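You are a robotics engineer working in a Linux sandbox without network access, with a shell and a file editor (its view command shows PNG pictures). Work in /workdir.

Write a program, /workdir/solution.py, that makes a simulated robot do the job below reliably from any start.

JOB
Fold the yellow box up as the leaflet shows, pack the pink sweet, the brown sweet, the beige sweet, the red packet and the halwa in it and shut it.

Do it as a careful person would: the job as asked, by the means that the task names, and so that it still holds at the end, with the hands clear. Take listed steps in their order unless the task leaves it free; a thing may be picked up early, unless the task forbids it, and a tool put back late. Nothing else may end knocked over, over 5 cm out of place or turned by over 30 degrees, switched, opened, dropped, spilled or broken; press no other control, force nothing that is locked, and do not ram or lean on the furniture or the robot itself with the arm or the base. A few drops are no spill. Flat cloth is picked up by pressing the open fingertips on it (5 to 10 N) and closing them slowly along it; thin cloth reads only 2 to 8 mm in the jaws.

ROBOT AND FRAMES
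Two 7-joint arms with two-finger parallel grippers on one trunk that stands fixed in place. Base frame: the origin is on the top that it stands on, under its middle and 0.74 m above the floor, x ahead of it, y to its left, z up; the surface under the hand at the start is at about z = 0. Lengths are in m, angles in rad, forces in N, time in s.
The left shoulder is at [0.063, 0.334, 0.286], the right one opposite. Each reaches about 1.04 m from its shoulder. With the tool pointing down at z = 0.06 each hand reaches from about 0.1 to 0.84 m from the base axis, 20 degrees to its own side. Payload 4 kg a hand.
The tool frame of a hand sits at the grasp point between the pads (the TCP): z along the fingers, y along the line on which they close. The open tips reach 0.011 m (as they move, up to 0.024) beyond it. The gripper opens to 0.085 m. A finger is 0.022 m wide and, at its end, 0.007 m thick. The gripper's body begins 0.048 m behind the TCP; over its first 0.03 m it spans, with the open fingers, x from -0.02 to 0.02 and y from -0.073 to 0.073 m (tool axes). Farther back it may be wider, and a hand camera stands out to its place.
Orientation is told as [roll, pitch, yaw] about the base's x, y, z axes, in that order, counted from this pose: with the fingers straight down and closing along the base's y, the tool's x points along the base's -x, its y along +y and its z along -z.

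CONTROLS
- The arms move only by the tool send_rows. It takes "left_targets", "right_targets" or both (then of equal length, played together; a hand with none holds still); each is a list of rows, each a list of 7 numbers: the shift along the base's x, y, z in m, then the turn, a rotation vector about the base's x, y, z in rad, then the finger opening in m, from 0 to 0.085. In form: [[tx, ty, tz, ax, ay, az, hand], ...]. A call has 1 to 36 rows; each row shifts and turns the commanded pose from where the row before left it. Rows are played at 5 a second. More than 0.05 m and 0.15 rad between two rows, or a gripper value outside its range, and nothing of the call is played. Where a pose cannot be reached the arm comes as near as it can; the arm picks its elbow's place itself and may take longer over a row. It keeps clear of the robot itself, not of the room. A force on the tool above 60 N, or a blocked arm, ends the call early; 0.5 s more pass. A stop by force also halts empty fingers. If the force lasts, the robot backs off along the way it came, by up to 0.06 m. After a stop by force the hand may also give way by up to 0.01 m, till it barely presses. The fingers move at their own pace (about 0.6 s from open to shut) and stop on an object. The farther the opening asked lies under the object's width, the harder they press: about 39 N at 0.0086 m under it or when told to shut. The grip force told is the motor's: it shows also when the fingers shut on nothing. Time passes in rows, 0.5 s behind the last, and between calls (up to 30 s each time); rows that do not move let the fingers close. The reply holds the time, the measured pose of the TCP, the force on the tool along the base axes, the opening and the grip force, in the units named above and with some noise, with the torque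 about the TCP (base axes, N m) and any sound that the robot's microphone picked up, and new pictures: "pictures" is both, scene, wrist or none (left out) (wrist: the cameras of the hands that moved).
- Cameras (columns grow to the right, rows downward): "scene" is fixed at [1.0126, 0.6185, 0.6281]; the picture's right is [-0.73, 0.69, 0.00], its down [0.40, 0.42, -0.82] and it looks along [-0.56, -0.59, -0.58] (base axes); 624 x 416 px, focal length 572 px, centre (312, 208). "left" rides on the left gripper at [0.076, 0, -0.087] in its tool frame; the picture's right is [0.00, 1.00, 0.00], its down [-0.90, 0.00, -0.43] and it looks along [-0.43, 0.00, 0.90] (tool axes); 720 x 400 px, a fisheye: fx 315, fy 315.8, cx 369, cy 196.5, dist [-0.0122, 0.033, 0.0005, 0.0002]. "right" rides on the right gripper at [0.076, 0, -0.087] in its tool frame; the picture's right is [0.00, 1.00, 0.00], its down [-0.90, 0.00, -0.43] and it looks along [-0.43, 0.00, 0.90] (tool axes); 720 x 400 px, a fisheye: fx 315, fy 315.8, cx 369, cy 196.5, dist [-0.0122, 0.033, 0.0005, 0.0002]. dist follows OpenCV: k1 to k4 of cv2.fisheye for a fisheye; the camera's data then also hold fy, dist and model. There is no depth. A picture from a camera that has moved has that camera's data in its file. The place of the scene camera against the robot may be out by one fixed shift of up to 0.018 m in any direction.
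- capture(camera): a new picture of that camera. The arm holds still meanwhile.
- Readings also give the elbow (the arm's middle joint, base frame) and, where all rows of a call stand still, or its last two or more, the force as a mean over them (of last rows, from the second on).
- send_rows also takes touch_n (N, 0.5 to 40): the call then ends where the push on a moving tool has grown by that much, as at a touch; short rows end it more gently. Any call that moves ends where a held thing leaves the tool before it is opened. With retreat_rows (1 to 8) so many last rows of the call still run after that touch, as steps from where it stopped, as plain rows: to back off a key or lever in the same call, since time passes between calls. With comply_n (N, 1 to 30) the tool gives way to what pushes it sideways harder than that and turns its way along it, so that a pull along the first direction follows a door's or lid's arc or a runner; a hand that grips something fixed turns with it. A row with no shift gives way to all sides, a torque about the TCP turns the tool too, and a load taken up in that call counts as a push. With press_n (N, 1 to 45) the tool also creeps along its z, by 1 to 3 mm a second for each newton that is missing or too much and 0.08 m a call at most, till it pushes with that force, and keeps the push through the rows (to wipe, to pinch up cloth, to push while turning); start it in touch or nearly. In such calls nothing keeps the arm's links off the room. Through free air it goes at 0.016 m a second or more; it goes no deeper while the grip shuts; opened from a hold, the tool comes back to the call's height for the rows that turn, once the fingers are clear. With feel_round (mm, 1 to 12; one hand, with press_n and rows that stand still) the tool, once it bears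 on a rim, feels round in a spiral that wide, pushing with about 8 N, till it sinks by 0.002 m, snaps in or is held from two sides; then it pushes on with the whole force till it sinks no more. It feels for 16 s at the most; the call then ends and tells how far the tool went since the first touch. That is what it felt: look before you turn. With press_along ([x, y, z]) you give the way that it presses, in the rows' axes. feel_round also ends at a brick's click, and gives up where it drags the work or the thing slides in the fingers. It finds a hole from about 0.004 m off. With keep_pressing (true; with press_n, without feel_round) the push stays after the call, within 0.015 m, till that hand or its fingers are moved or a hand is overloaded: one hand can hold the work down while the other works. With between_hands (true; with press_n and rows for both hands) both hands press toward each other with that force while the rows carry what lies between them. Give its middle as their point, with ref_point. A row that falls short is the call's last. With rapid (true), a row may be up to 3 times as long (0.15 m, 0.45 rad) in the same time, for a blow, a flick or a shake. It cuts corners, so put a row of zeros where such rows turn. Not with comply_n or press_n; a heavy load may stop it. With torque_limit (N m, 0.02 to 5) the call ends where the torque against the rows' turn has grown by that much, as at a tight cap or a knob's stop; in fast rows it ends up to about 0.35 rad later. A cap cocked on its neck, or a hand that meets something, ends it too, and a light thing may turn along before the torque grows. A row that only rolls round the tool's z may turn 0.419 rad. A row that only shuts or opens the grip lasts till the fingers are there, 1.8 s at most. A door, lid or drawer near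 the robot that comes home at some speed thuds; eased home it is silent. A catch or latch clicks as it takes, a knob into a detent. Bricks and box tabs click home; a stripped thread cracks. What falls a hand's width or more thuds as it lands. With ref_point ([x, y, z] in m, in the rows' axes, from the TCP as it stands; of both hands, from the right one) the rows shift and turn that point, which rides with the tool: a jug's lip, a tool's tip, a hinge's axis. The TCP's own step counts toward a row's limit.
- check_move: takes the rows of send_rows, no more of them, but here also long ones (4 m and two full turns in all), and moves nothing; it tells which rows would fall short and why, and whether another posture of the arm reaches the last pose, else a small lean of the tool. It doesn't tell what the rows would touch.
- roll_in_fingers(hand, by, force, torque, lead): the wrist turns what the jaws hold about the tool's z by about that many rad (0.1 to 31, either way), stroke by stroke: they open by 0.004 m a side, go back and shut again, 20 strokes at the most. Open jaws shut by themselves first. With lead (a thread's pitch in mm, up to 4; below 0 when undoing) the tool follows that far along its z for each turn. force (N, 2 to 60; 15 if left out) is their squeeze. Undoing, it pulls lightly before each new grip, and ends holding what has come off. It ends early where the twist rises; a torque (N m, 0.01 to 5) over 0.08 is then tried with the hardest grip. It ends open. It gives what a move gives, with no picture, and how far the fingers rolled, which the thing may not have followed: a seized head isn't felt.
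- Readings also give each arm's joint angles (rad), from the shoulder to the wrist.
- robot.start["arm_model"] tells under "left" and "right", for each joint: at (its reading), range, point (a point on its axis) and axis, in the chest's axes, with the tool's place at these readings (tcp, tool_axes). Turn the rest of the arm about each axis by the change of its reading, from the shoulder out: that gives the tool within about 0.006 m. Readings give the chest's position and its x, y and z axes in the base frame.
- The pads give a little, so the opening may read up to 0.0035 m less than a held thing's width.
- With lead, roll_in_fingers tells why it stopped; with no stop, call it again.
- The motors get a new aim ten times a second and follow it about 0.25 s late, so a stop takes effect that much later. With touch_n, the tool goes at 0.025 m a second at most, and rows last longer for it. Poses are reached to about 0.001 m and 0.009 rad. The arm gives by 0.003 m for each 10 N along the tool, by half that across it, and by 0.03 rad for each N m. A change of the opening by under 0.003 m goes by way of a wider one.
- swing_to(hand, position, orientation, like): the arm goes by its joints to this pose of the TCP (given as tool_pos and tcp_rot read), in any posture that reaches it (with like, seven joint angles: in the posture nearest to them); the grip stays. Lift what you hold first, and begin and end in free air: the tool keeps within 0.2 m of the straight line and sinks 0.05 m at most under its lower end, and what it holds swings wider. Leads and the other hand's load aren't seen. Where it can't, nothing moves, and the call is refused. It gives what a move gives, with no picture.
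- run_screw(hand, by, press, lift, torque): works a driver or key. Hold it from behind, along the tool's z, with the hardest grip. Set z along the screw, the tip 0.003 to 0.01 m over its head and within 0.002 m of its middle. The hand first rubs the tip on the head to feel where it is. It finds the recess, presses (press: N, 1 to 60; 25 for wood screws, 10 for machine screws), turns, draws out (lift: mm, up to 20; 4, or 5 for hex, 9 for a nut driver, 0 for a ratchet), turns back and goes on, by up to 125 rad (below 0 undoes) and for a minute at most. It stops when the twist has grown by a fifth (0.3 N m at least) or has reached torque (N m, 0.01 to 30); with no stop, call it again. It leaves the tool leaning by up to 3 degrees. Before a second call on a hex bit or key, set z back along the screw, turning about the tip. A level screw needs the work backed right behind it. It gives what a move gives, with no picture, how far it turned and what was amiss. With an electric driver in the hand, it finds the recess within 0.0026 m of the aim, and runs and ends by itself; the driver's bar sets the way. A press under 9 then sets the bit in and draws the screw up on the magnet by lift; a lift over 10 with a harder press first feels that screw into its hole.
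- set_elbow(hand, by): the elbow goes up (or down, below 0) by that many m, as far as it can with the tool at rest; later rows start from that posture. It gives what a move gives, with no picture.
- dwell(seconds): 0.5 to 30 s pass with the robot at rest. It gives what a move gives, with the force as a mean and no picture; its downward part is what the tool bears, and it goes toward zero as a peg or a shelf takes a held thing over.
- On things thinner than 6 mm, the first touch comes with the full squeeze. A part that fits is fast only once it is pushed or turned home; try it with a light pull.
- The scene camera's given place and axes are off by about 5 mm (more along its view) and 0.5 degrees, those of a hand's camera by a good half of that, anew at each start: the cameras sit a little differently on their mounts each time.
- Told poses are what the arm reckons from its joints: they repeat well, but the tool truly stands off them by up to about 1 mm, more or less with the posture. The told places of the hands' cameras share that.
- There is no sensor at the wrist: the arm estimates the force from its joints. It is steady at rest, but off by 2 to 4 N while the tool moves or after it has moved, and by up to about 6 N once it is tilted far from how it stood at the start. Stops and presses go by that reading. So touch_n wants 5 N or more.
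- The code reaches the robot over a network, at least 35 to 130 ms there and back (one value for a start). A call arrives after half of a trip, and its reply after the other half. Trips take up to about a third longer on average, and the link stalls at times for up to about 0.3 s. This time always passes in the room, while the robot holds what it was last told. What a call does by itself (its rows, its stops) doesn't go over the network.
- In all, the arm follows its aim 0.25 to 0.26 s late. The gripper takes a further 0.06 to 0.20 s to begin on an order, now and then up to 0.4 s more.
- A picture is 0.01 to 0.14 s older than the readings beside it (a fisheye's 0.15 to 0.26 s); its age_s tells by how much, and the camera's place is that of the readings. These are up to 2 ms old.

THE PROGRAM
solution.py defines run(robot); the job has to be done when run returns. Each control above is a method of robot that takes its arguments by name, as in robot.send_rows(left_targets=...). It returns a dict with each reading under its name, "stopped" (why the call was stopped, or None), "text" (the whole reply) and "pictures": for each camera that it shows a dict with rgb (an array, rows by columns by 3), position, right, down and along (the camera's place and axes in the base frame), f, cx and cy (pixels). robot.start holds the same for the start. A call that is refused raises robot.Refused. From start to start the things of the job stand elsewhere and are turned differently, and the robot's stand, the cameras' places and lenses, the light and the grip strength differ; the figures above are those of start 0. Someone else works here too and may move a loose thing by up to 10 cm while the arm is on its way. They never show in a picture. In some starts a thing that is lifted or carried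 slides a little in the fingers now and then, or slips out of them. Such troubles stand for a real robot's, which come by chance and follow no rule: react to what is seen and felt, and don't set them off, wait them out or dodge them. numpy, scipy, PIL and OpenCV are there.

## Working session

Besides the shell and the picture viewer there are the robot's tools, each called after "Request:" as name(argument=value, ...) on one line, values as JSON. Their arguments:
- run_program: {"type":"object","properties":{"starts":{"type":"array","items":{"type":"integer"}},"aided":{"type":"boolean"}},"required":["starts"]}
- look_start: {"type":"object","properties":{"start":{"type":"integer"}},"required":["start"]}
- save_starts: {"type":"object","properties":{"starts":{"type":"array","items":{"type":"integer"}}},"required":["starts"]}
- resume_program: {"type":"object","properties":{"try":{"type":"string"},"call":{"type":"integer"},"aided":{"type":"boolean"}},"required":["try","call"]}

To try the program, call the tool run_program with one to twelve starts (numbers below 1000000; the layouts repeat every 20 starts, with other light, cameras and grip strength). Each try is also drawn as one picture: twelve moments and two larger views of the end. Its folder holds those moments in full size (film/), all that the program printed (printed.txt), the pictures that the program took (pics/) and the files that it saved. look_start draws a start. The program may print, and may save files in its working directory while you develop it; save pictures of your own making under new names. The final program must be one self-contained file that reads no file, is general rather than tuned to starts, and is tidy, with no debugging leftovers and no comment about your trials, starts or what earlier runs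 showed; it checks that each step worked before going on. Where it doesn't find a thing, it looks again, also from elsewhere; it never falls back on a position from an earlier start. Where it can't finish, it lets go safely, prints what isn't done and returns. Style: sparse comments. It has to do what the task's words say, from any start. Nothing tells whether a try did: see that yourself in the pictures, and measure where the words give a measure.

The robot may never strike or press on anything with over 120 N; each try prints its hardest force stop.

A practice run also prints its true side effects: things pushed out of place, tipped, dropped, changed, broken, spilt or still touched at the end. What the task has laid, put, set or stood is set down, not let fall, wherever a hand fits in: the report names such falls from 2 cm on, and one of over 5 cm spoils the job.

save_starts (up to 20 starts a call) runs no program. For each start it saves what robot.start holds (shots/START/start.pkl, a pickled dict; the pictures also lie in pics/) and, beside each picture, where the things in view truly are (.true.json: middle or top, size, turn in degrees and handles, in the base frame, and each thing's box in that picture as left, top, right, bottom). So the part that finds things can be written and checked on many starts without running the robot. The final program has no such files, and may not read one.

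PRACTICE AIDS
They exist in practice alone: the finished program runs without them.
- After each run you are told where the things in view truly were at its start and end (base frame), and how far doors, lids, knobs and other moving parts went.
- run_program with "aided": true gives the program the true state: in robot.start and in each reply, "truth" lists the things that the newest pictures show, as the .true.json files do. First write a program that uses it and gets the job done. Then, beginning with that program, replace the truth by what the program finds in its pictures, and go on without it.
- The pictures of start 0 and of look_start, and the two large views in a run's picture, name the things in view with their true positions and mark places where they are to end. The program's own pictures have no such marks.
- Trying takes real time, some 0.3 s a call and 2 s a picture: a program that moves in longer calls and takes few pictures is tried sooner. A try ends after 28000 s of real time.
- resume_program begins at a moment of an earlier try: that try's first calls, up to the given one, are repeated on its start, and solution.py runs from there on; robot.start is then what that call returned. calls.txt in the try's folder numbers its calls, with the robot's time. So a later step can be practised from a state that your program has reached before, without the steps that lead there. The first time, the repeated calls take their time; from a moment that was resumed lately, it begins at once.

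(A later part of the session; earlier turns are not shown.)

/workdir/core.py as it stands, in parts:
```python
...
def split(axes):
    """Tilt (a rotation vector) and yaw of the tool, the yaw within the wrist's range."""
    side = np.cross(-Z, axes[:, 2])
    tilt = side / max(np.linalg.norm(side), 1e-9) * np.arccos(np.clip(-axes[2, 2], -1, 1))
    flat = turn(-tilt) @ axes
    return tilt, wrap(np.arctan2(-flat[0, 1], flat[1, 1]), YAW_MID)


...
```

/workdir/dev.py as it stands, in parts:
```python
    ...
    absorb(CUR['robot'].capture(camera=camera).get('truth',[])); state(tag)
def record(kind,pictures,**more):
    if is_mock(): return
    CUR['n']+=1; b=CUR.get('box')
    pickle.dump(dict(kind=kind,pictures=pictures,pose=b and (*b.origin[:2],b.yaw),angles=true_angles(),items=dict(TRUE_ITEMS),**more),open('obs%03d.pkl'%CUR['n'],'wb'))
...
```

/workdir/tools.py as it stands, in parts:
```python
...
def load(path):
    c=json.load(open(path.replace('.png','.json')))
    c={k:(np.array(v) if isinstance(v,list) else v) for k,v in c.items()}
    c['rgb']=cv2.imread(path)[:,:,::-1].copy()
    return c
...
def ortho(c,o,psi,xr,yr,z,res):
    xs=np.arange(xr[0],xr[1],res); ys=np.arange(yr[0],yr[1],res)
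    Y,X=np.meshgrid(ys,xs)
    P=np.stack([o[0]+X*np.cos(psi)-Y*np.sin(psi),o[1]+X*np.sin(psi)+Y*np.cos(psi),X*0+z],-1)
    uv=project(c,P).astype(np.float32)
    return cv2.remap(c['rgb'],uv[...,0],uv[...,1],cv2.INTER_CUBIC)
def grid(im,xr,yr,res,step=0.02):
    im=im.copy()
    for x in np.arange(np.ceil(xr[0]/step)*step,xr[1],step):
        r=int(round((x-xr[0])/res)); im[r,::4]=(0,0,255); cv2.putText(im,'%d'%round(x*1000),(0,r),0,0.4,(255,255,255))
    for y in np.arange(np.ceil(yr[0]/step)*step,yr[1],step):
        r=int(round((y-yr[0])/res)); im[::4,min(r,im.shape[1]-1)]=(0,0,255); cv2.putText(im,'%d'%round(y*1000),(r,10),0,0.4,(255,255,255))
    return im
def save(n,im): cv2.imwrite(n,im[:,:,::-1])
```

View /workdir/v/a.png

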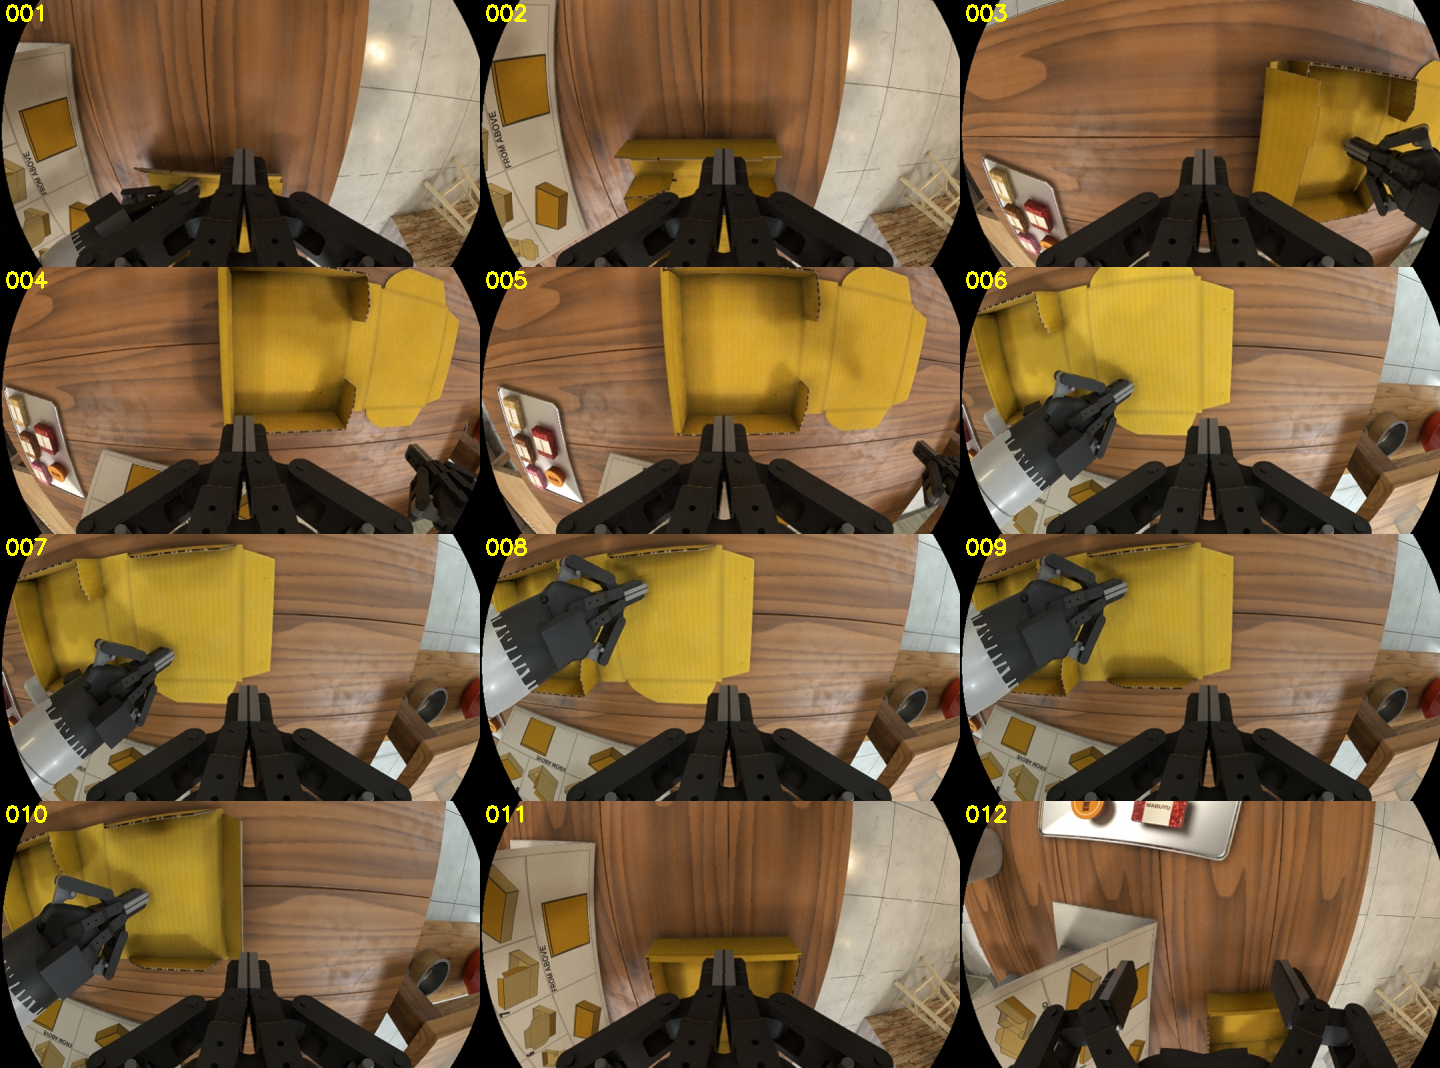

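View /workdir/v/b.png

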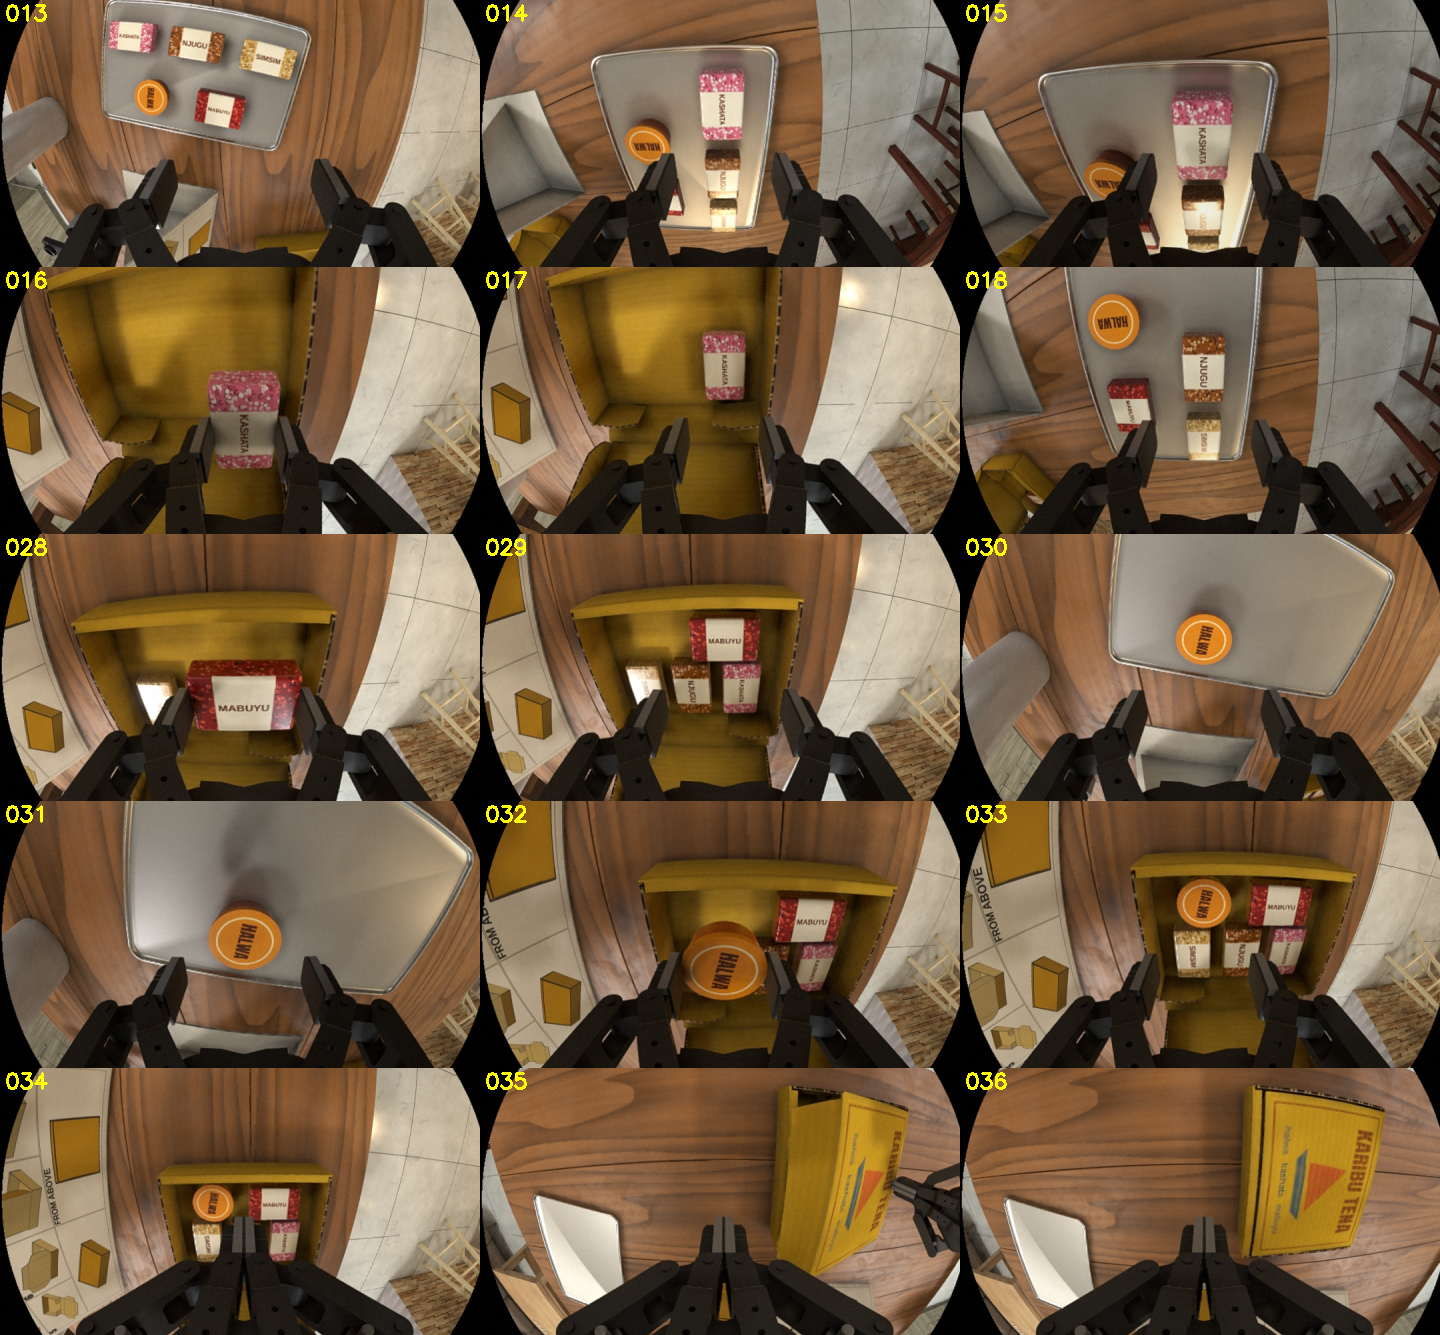

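```bash
cd /workdir && python3 - <<'E'
import pickle,glob,cv2,numpy as np
from tools import *
for r in ('030_start0','030_start2'):
  for f in sorted(glob.glob(f'runs/{r}/obs*.pkl')):
    o=pickle.load(open(f,'rb'))
    print(f[5:],o['kind'],o.get('panels',''),[p.get('name') for p in o['pictures']],np.round(o['pose'],3))
ims=[]
for f in sorted(glob.glob('runs/030_start0/obs*.pkl'))[2:]:
    o=pickle.load(open(f,'rb'))
    for p in o['pictures']:
        im=cv2.resize(p['rgb'][:,:,::-1],(480,267),interpolation=cv2.INTER_AREA); cv2.putText(im,f[-7:-4]+o['kind'],(5,20),0,0.7,(0,255,255),2); ims.append(im)
ims=ims[-12:]
while len(ims)%3: ims.append(ims[0]*0)
cv2.imwrite('v/a.png',np.vstack([np.hstack(ims[i:i+3]) for i in range(0,len(ims),3)]))
E
```

```text
030_start0/obs001.pkl blank  [None] [ 0.544 -0.019  0.227]
030_start0/obs002.pkl blank  ['left', 'right'] [ 0.544 -0.019  0.227]
030_start0/obs003.pkl blank  ['left', 'right'] [ 0.58  -0.147  0.   ]
030_start0/obs004.pkl calibrate  ['left', 'right', 'left', 'right'] [ 0.58  -0.147  0.   ]
030_start0/obs005.pkl follow ('far side', 'far front ear', 'far back ear') ['right'] [ 0.579 -0.148 -0.017]
030_start0/obs006.pkl follow ('near side', 'near front ear', 'near back ear') ['right'] [ 0.58  -0.149  0.   ]
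030_start0/obs007.pkl follow ('far back ear', 'near back ear', 'far side', 'near side') ['right'] [ 0.579 -0.148  0.   ]
030_start0/obs008.pkl follow ('far front ear', 'near front ear', 'far side', 'near side') ['left'] [ 0.579 -0.148  0.   ]
030_start0/obs009.pkl follow ('far side', 'near side') ['left'] [ 0.579 -0.148  0.   ]
030_start0/obs010.pkl follow ('inner wall',) ['left'] [ 0.579 -0.147  0.   ]
030_start0/obs011.pkl follow ('inner wall',) ['left'] [ 0.579 -0.147  0.   ]
030_start0/obs012.pkl follow ('front wall',) ['left'] [ 0.578 -0.148  0.   ]
030_start2/obs001.pkl blank  [None] [0.575 0.099 2.513]
030_start2/obs002.pkl blank  ['left', 'right'] [0.575 0.099 2.513]
030_start2/obs003.pkl blank  ['left', 'right'] [ 0.594 -0.151  1.71 ]
030_start2/obs004.pkl blank  ['left', 'right'] [ 0.58  -0.153  1.169]
030_start2/obs005.pkl blank  ['left', 'right'] [ 0.565 -0.145  0.524]
030_start2/obs006.pkl blank  ['left', 'right'] [ 0.563 -0.146  0.209]
030_start2/obs007.pkl blank  ['left', 'right'] [ 0.566 -0.15   0.087]
030_start2/obs008.pkl blank  ['left', 'right'] [ 0.575 -0.15   0.052]
030_start2/obs009.pkl calibrate  ['left', 'right', 'left', 'right'] [ 0.575 -0.15   0.052]
030_start2/obs010.pkl follow ('far side', 'far front ear', 'far back ear') ['right'] [ 0.574 -0.151  0.035]
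030_start2/obs011.pkl follow ('near side', 'near front ear', 'near back ear') ['right'] [ 0.575 -0.151  0.052]
030_start2/obs012.pkl follow ('far back ear', 'near back ear', 'far side', 'near side') ['right'] [ 0.574 -0.151  0.052]
030_start2/obs013.pkl follow ('far front ear', 'near front ear', 'far side', 'near side') ['left'] [ 0.574 -0.15   0.052]
030_start2/obs014.pkl follow ('far side', 'near side') ['left'] [ 0.574 -0.15   0.052]
030_start2/obs015.pkl follow ('inner wall',) ['left'] [ 0.574 -0.15   0.052]
030_start2/obs016.pkl follow ('inner wall',) ['left'] [ 0.574 -0.15   0.052]
030_start2/obs017.pkl follow ('front wall',) ['left'] [ 0.575 -0.149  0.052]
```

View /workdir/v/a.png

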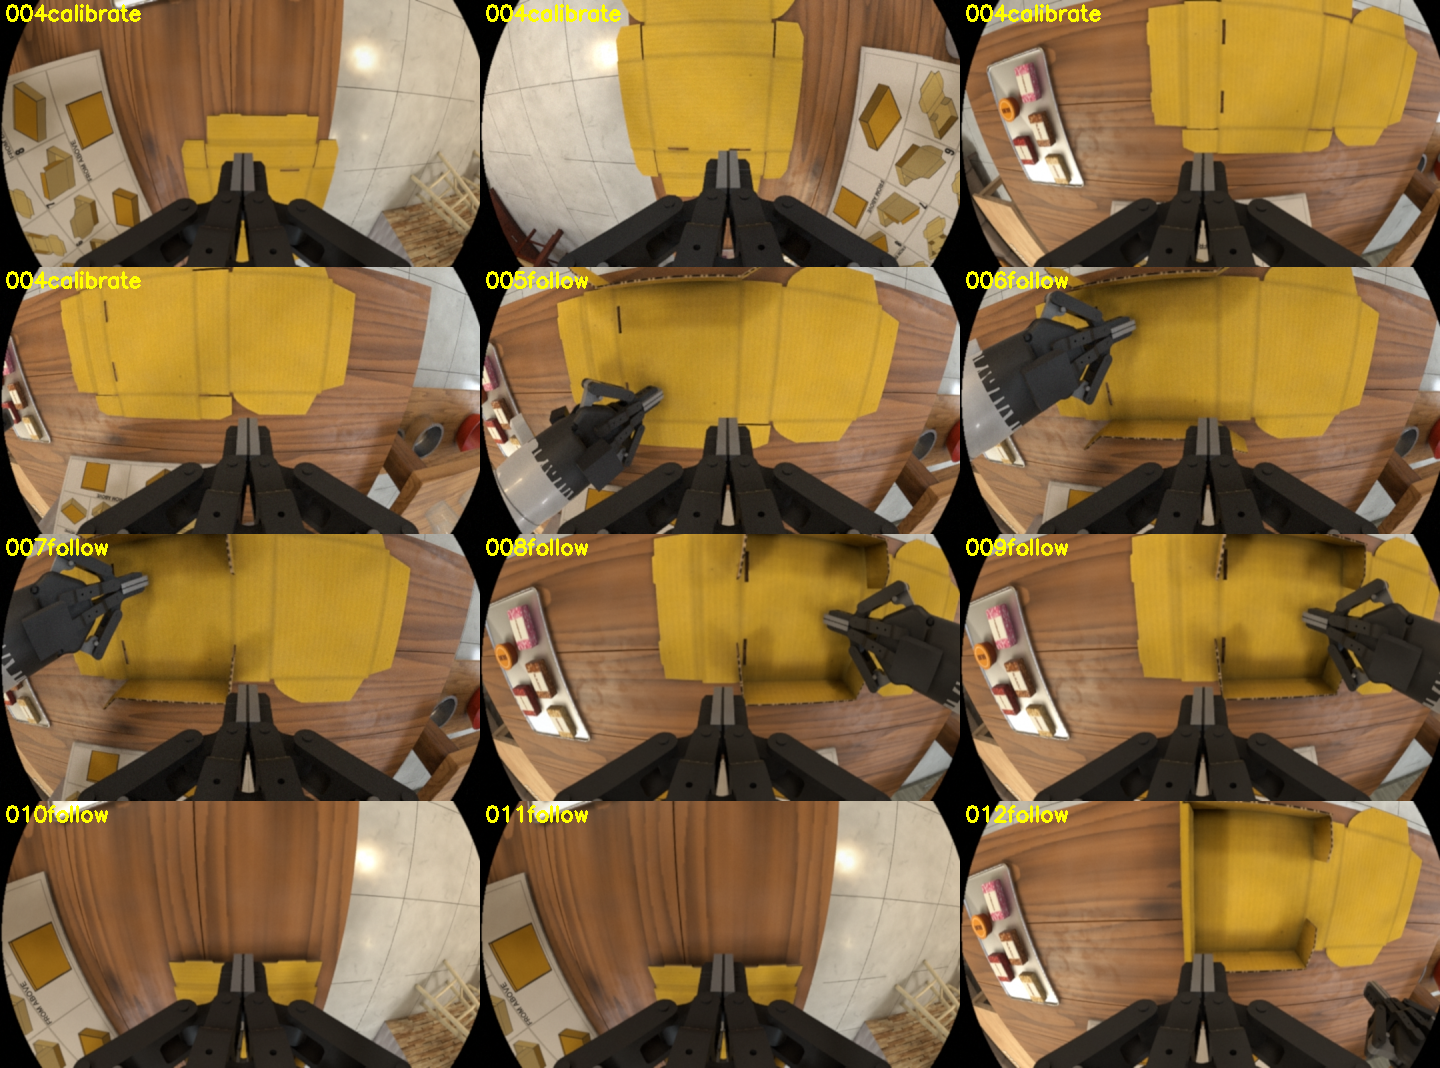

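```bash
cd /workdir && python3 - <<'E'
import pickle,glob,cv2,numpy as np,json
from tools import *
o=pickle.load(open('runs/030_start0/obs004.pkl','rb'))
x,y,psi=o['pose']
xr,yr,res=(-0.16,0.02),(-0.33,0.2),0.00036
a=grid(ortho(o['pictures'][3],(x,y),psi,xr,yr,0.003,res),xr,yr,res)
b=grid(ortho(o['pictures'][2],(x,y),psi,xr,yr,0.003,res),xr,yr,res)
save('v/a.png',np.vstack([a,b]))
t=json.load(open('shots/0/pics/000_scene.true.json'))['things']
for q in t:
    if 'yellow' in q['name']: print({k:v for k,v in q.items() if k not in('box','foot_top_z')})
E
```

```text
{'name': 'yellow box', 'centre': [0.544, -0.019, 0.002], 'size': [0.193, 0.163, 0.003], 'yaw': -167.0, 'tilt': 0}
{'name': 'yellow box inside', 'top': [0.544, -0.021, 0.003], 'size': [0.166, 0.126], 'yaw': -167.0}
{'name': 'yellow box right front ear', 'centre': [0.403, 0.059, 0.002], 'handles': [[0.402, 0.082, 0.002]], 'moves': 'turns', 'axis': [0.98, 0.22, 0.0], 'pivot': [0.408, 0.031, 0.002], 'now': -0.0, 'shut_open': [90.0, 0.0]}
{'name': 'yellow box right side', 'centre': [0.426, -0.046, 0.002], 'moves': 'turns', 'axis': [-0.22, 0.98, 0.0], 'pivot': [0.45, -0.04, 0.002], 'now': 0.0, 'shut_open': [90.0, 0.0]}
{'name': 'yellow box front wall', 'centre': [0.521, 0.084, 0.002], 'moves': 'turns', 'axis': [0.98, 0.22, 0.0], 'pivot': [0.526, 0.061, 0.002], 'now': -0.0, 'shut_open': [90.0, 0.0]}
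{'name': 'yellow box wall top', 'centre': [0.515, 0.111, 0.002], 'moves': 'turns', 'axis': [0.98, 0.22, 0.0], 'pivot': [0.515, 0.107, 0.002], 'now': -0.0, 'shut_open': [90.0, 0.0]}
{'name': 'yellow box inner wall', 'centre': [0.509, 0.137, 0.002], 'handles': [[0.505, 0.152, 0.002]], 'moves': 'turns', 'axis': [0.98, 0.22, 0.0], 'pivot': [0.514, 0.114, 0.002], 'now': 0.0, 'shut_open': [90.0, 0.0]}
{'name': 'yellow box right back ear', 'centre': [0.45, -0.148, 0.002], 'handles': [[0.458, -0.167, 0.002]], 'moves': 'turns', 'axis': [-0.98, -0.22, 0.0], 'pivot': [0.443, -0.122, 0.002], 'now': 0.0, 'shut_open': [90.0, 0.0]}
{'name': 'yellow box back wall', 'centre': [0.567, -0.122, 0.002], 'moves': 'turns', 'axis': [-0.98, -0.22, 0.0], 'pivot': [0.562, -0.098, 0.002], 'now': -0.0, 'shut_open': [90.0, 0.0]}
```

View /workdir/v/a.png

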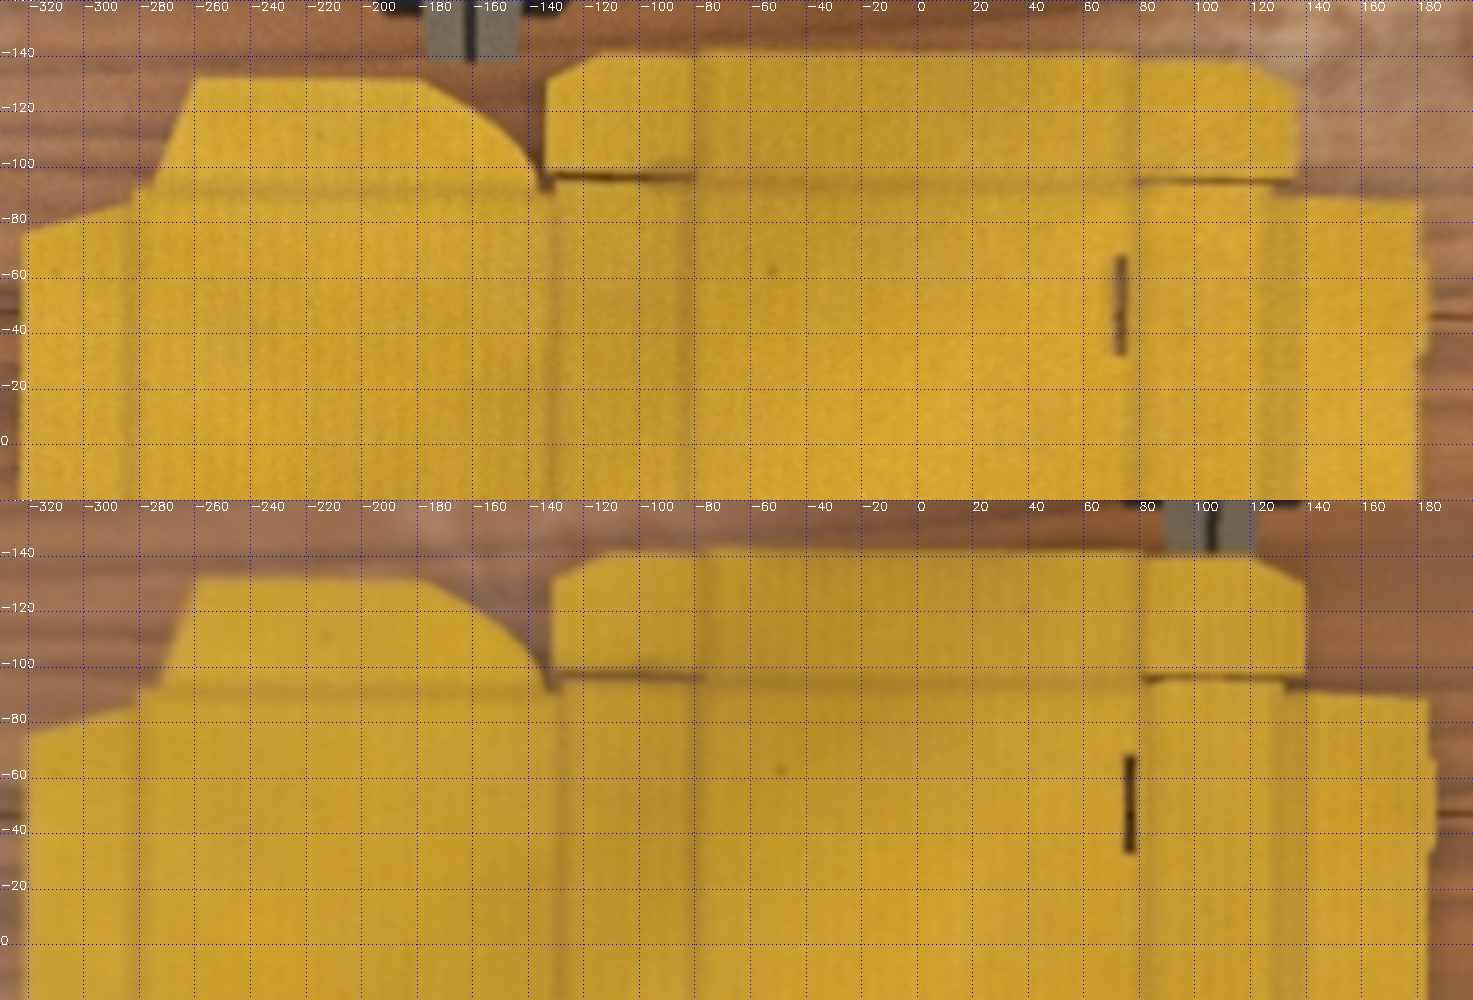

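```bash
cd /workdir && python3 - <<'E'
import pickle,glob,cv2,numpy as np
ims=[]
for f in ('030_start0/obs007','030_start7/obs008','034_start11/obs035','034_start11/obs009','030_start4/obs006','030_start18/obs008'):
    p=pickle.load(open('runs/%s.pkl'%f,'rb'))['pictures'][0]
    c=cv2.GaussianBlur(p['rgb'].astype(np.float32),(0,0),0.6); R,G,B=cv2.split(c)
    u=(G-0.58*R-0.42*B)/(R+12)
    y=np.clip((u-0.01)/0.1,0,1)
    dark=((c.max(2)<110)&(c.max(2)-c.min(2)<0.3*c.max(2)+5)).astype(np.uint8)
    dark=cv2.dilate(cv2.morphologyEx(dark,cv2.MORPH_OPEN,np.ones((8,8))),np.ones((9,9)))
    v=np.dstack([y*255]*3); v[dark>0]=v[dark>0]*0.5+[100,0,0]
    ims.append(v.astype(np.uint8))
cv2.imwrite('v/a.png',np.vstack([np.hstack(ims[i:i+2]) for i in (0,2,4)]))
E
```

```text
(no output)
```

View /workdir/v/a.png

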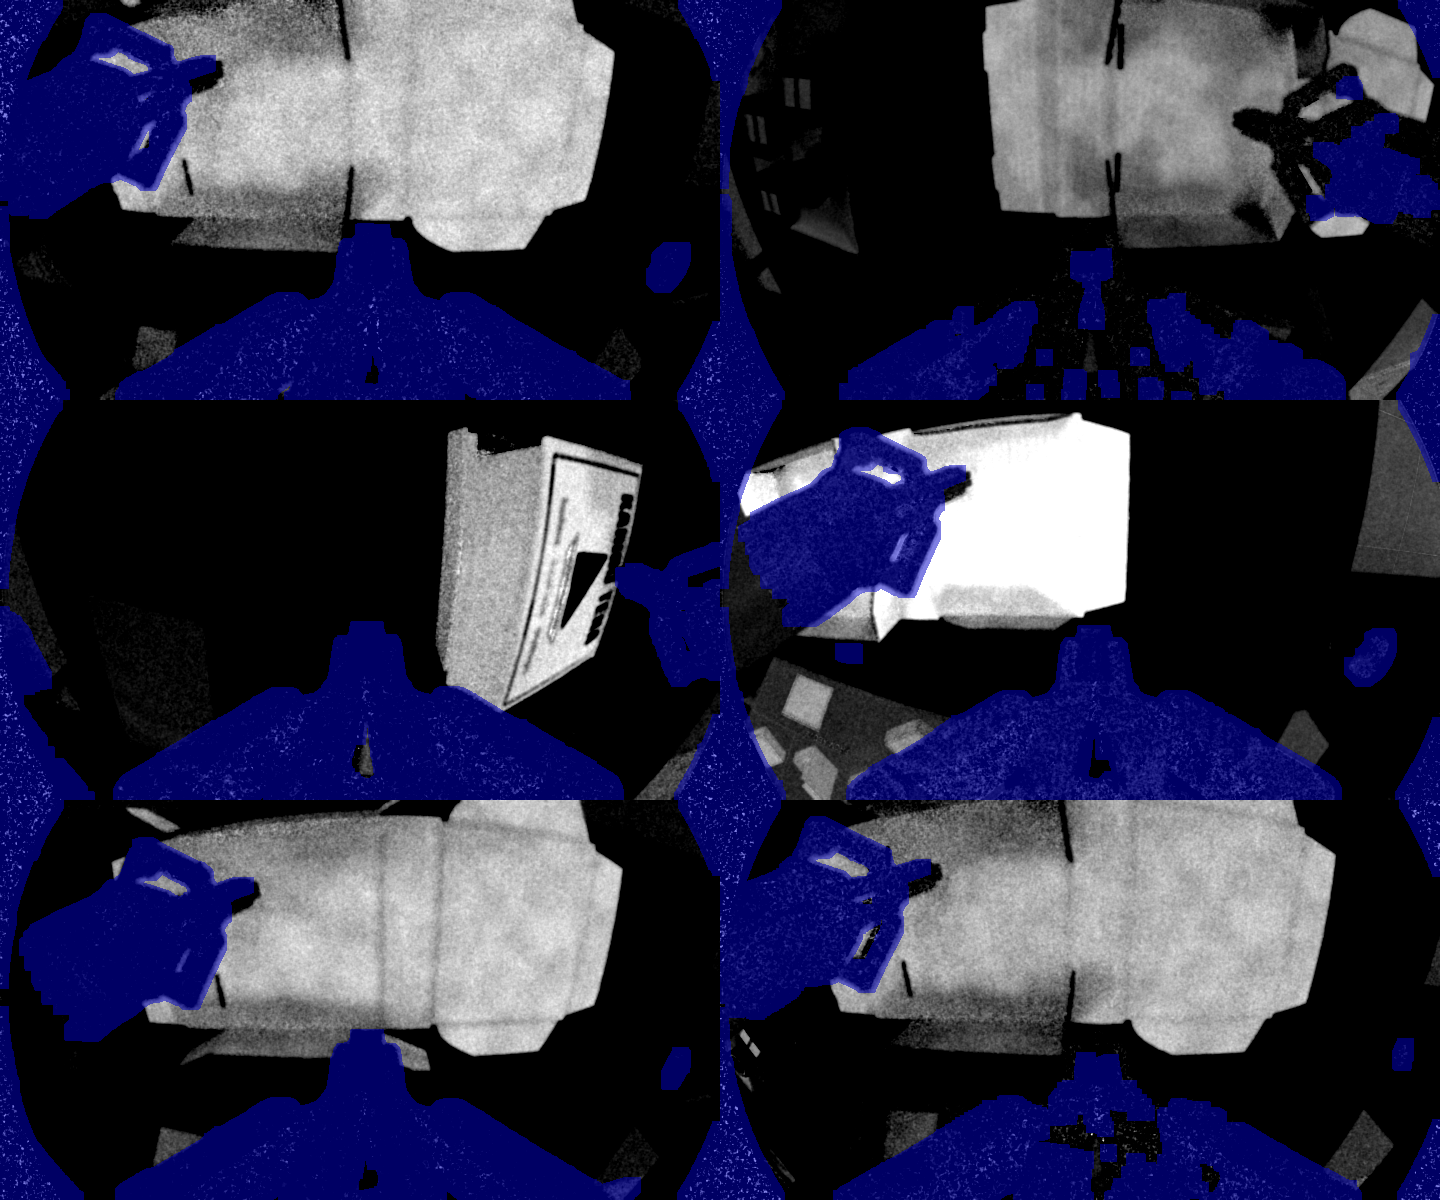

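```bash
cd /workdir && python3 - <<'E'
import pickle,glob,cv2,numpy as np
from tools import *
ims=[]
for f in ('030_start0/obs007','030_start7/obs008','034_start11/obs035','034_start11/obs009','030_start4/obs006','034_start11/obs034'):
    p=pickle.load(open('runs/%s.pkl'%f,'rb'))['pictures'][0]
    c=cv2.GaussianBlur(p['rgb'].astype(np.float32),(0,0),0.6); R,G,B=cv2.split(c)
    u=(G-B)/(R+12)
    ims.append(cv2.applyColorMap(np.clip(u/0.8*255,0,255).astype(np.uint8),cv2.COLORMAP_JET))
cv2.imwrite('v/a.png',np.vstack([np.hstack(ims[i:i+2]) for i in (0,2,4)]))
import json
for n in range(20):
    t=[q for q in json.load(open(f'shots/{n}/pics/000_scene.true.json'))['things'] if q['name']=='yellow box'][0]
    s='%2d'%n
    for cam in ('scene','left','right'):
        c=load(f'shots/{n}/pics/000_{cam}.png'); R,G,B=cv2.split(cv2.GaussianBlur(c['rgb'].astype(np.float32),(0,0),0.8)); u=(G-B)/(R+12)
        h=(G-B)/np.maximum(R-B,1); wood=(h>0.25)&(h<0.52)&(u>0.1)&(R>70); card=(h>0.6)&(u>0.33)&(R>60)
        s+=' | %s wood %s card %s'%(cam[0],np.percentile(u[wood],[50,97]).round(2),np.percentile(u[card],[10,50,90]).round(2) if card.sum()>3000 else '-')
    print(s)
E
```

```text
 0 | s wood [0.22 0.27] card [0.44 0.49 0.51] | l wood [0.23 0.26] card [0.47 0.5  0.51] | r wood [0.21 0.26] card [0.46 0.5  0.51]
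 1 | s wood [0.23 0.28] card [0.44 0.5  0.51] | l wood [0.22 0.26] card [0.45 0.49 0.51] | r wood [0.23 0.27] card [0.36 0.49 0.51]
 2 | s wood [0.17 0.28] card [0.46 0.48 0.49] | l wood [0.22 0.26] card [0.46 0.49 0.51] | r wood [0.23 0.28] card [0.36 0.49 0.51]
 3 | s wood [0.24 0.27] card [0.44 0.5  0.52] | l wood [0.23 0.26] card [0.46 0.5  0.52] | r wood [0.23 0.27] card [0.47 0.5  0.52]
 4 | s wood [0.23 0.28] card [0.43 0.5  0.52] | l wood [0.23 0.26] card [0.46 0.5  0.52] | r wood [0.2  0.26] card [0.46 0.49 0.51]
 5 | s wood [0.25 0.28] card [0.43 0.49 0.5 ] | l wood [0.24 0.26] card [0.46 0.51 0.53] | r wood [0.22 0.27] card [0.35 0.5  0.52]
 6 | s wood [0.22 0.26] card [0.45 0.49 0.51] | l wood [0.22 0.25] card [0.47 0.5  0.52] | r wood [0.21 0.26] card [0.45 0.49 0.51]
 7 | s wood [0.27 0.3 ] card [0.37 0.51 0.52] | l wood [0.27 0.29] card [0.47 0.51 0.52] | r wood [0.25 0.29] card [0.39 0.51 0.53]
 8 | s wood [0.25 0.29] card [0.4  0.51 0.53] | l wood [0.24 0.27] card [0.47 0.51 0.52] | r wood [0.23 0.27] card [0.42 0.51 0.53]
 9 | s wood [0.22 0.24] card [0.45 0.49 0.51] | l wood [0.23 0.26] card [0.46 0.49 0.51] | r wood [0.21 0.26] card [0.45 0.49 0.51]
10 | s wood [0.24 0.27] card [0.43 0.5  0.51] | l wood [0.24 0.27] card [0.47 0.5  0.52] | r wood [0.22 0.27] card [0.42 0.49 0.51]
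11 | s wood [0.22 0.26] card [0.45 0.48 0.5 ] | l wood [0.23 0.26] card [0.46 0.5  0.51] | r wood [0.21 0.26] card [0.36 0.51 0.54]
12 | s wood [0.24 0.29] card [0.42 0.51 0.52] | l wood [0.25 0.28] card [0.47 0.51 0.52] | r wood [0.23 0.27] card [0.41 0.51 0.53]
13 | s wood [0.21 0.27] card [0.45 0.49 0.5 ] | l wood [0.22 0.24] card [0.46 0.49 0.51] | r wood [0.16 0.24] card [0.45 0.48 0.5 ]
14 | s wood [0.23 0.26] card [0.45 0.48 0.5 ] | l wood [0.24 0.27] card [0.46 0.5  0.52] | r wood [0.2  0.25] card [0.45 0.48 0.5 ]
15 | s wood [0.22 0.27] card [0.46 0.49 0.51] | l wood [0.23 0.26] card [0.46 0.5  0.51] | r wood [0.21 0.27] card [0.47 0.5  0.51]
16 | s wood [0.26 0.28] card [0.43 0.52 0.54] | l wood [0.23 0.27] card [0.45 0.5  0.53] | r wood [0.23 0.28] card [0.39 0.5  0.52]
17 | s wood [0.24 0.26] card [0.45 0.5  0.51] | l wood [0.23 0.26] card [0.45 0.49 0.51] | r wood [0.23 0.27] card [0.43 0.5  0.51]
18 | s wood [0.25 0.28] card [0.42 0.51 0.53] | l wood [0.25 0.28] card [0.47 0.5  0.51] | r wood [0.24 0.28] card [0.36 0.5  0.52]
19 | s wood [0.25 0.28] card [0.45 0.5  0.51] | l wood [0.23 0.26] card [0.46 0.49 0.51] | r wood [0.19 0.27] card [0.45 0.48 0.49]
```

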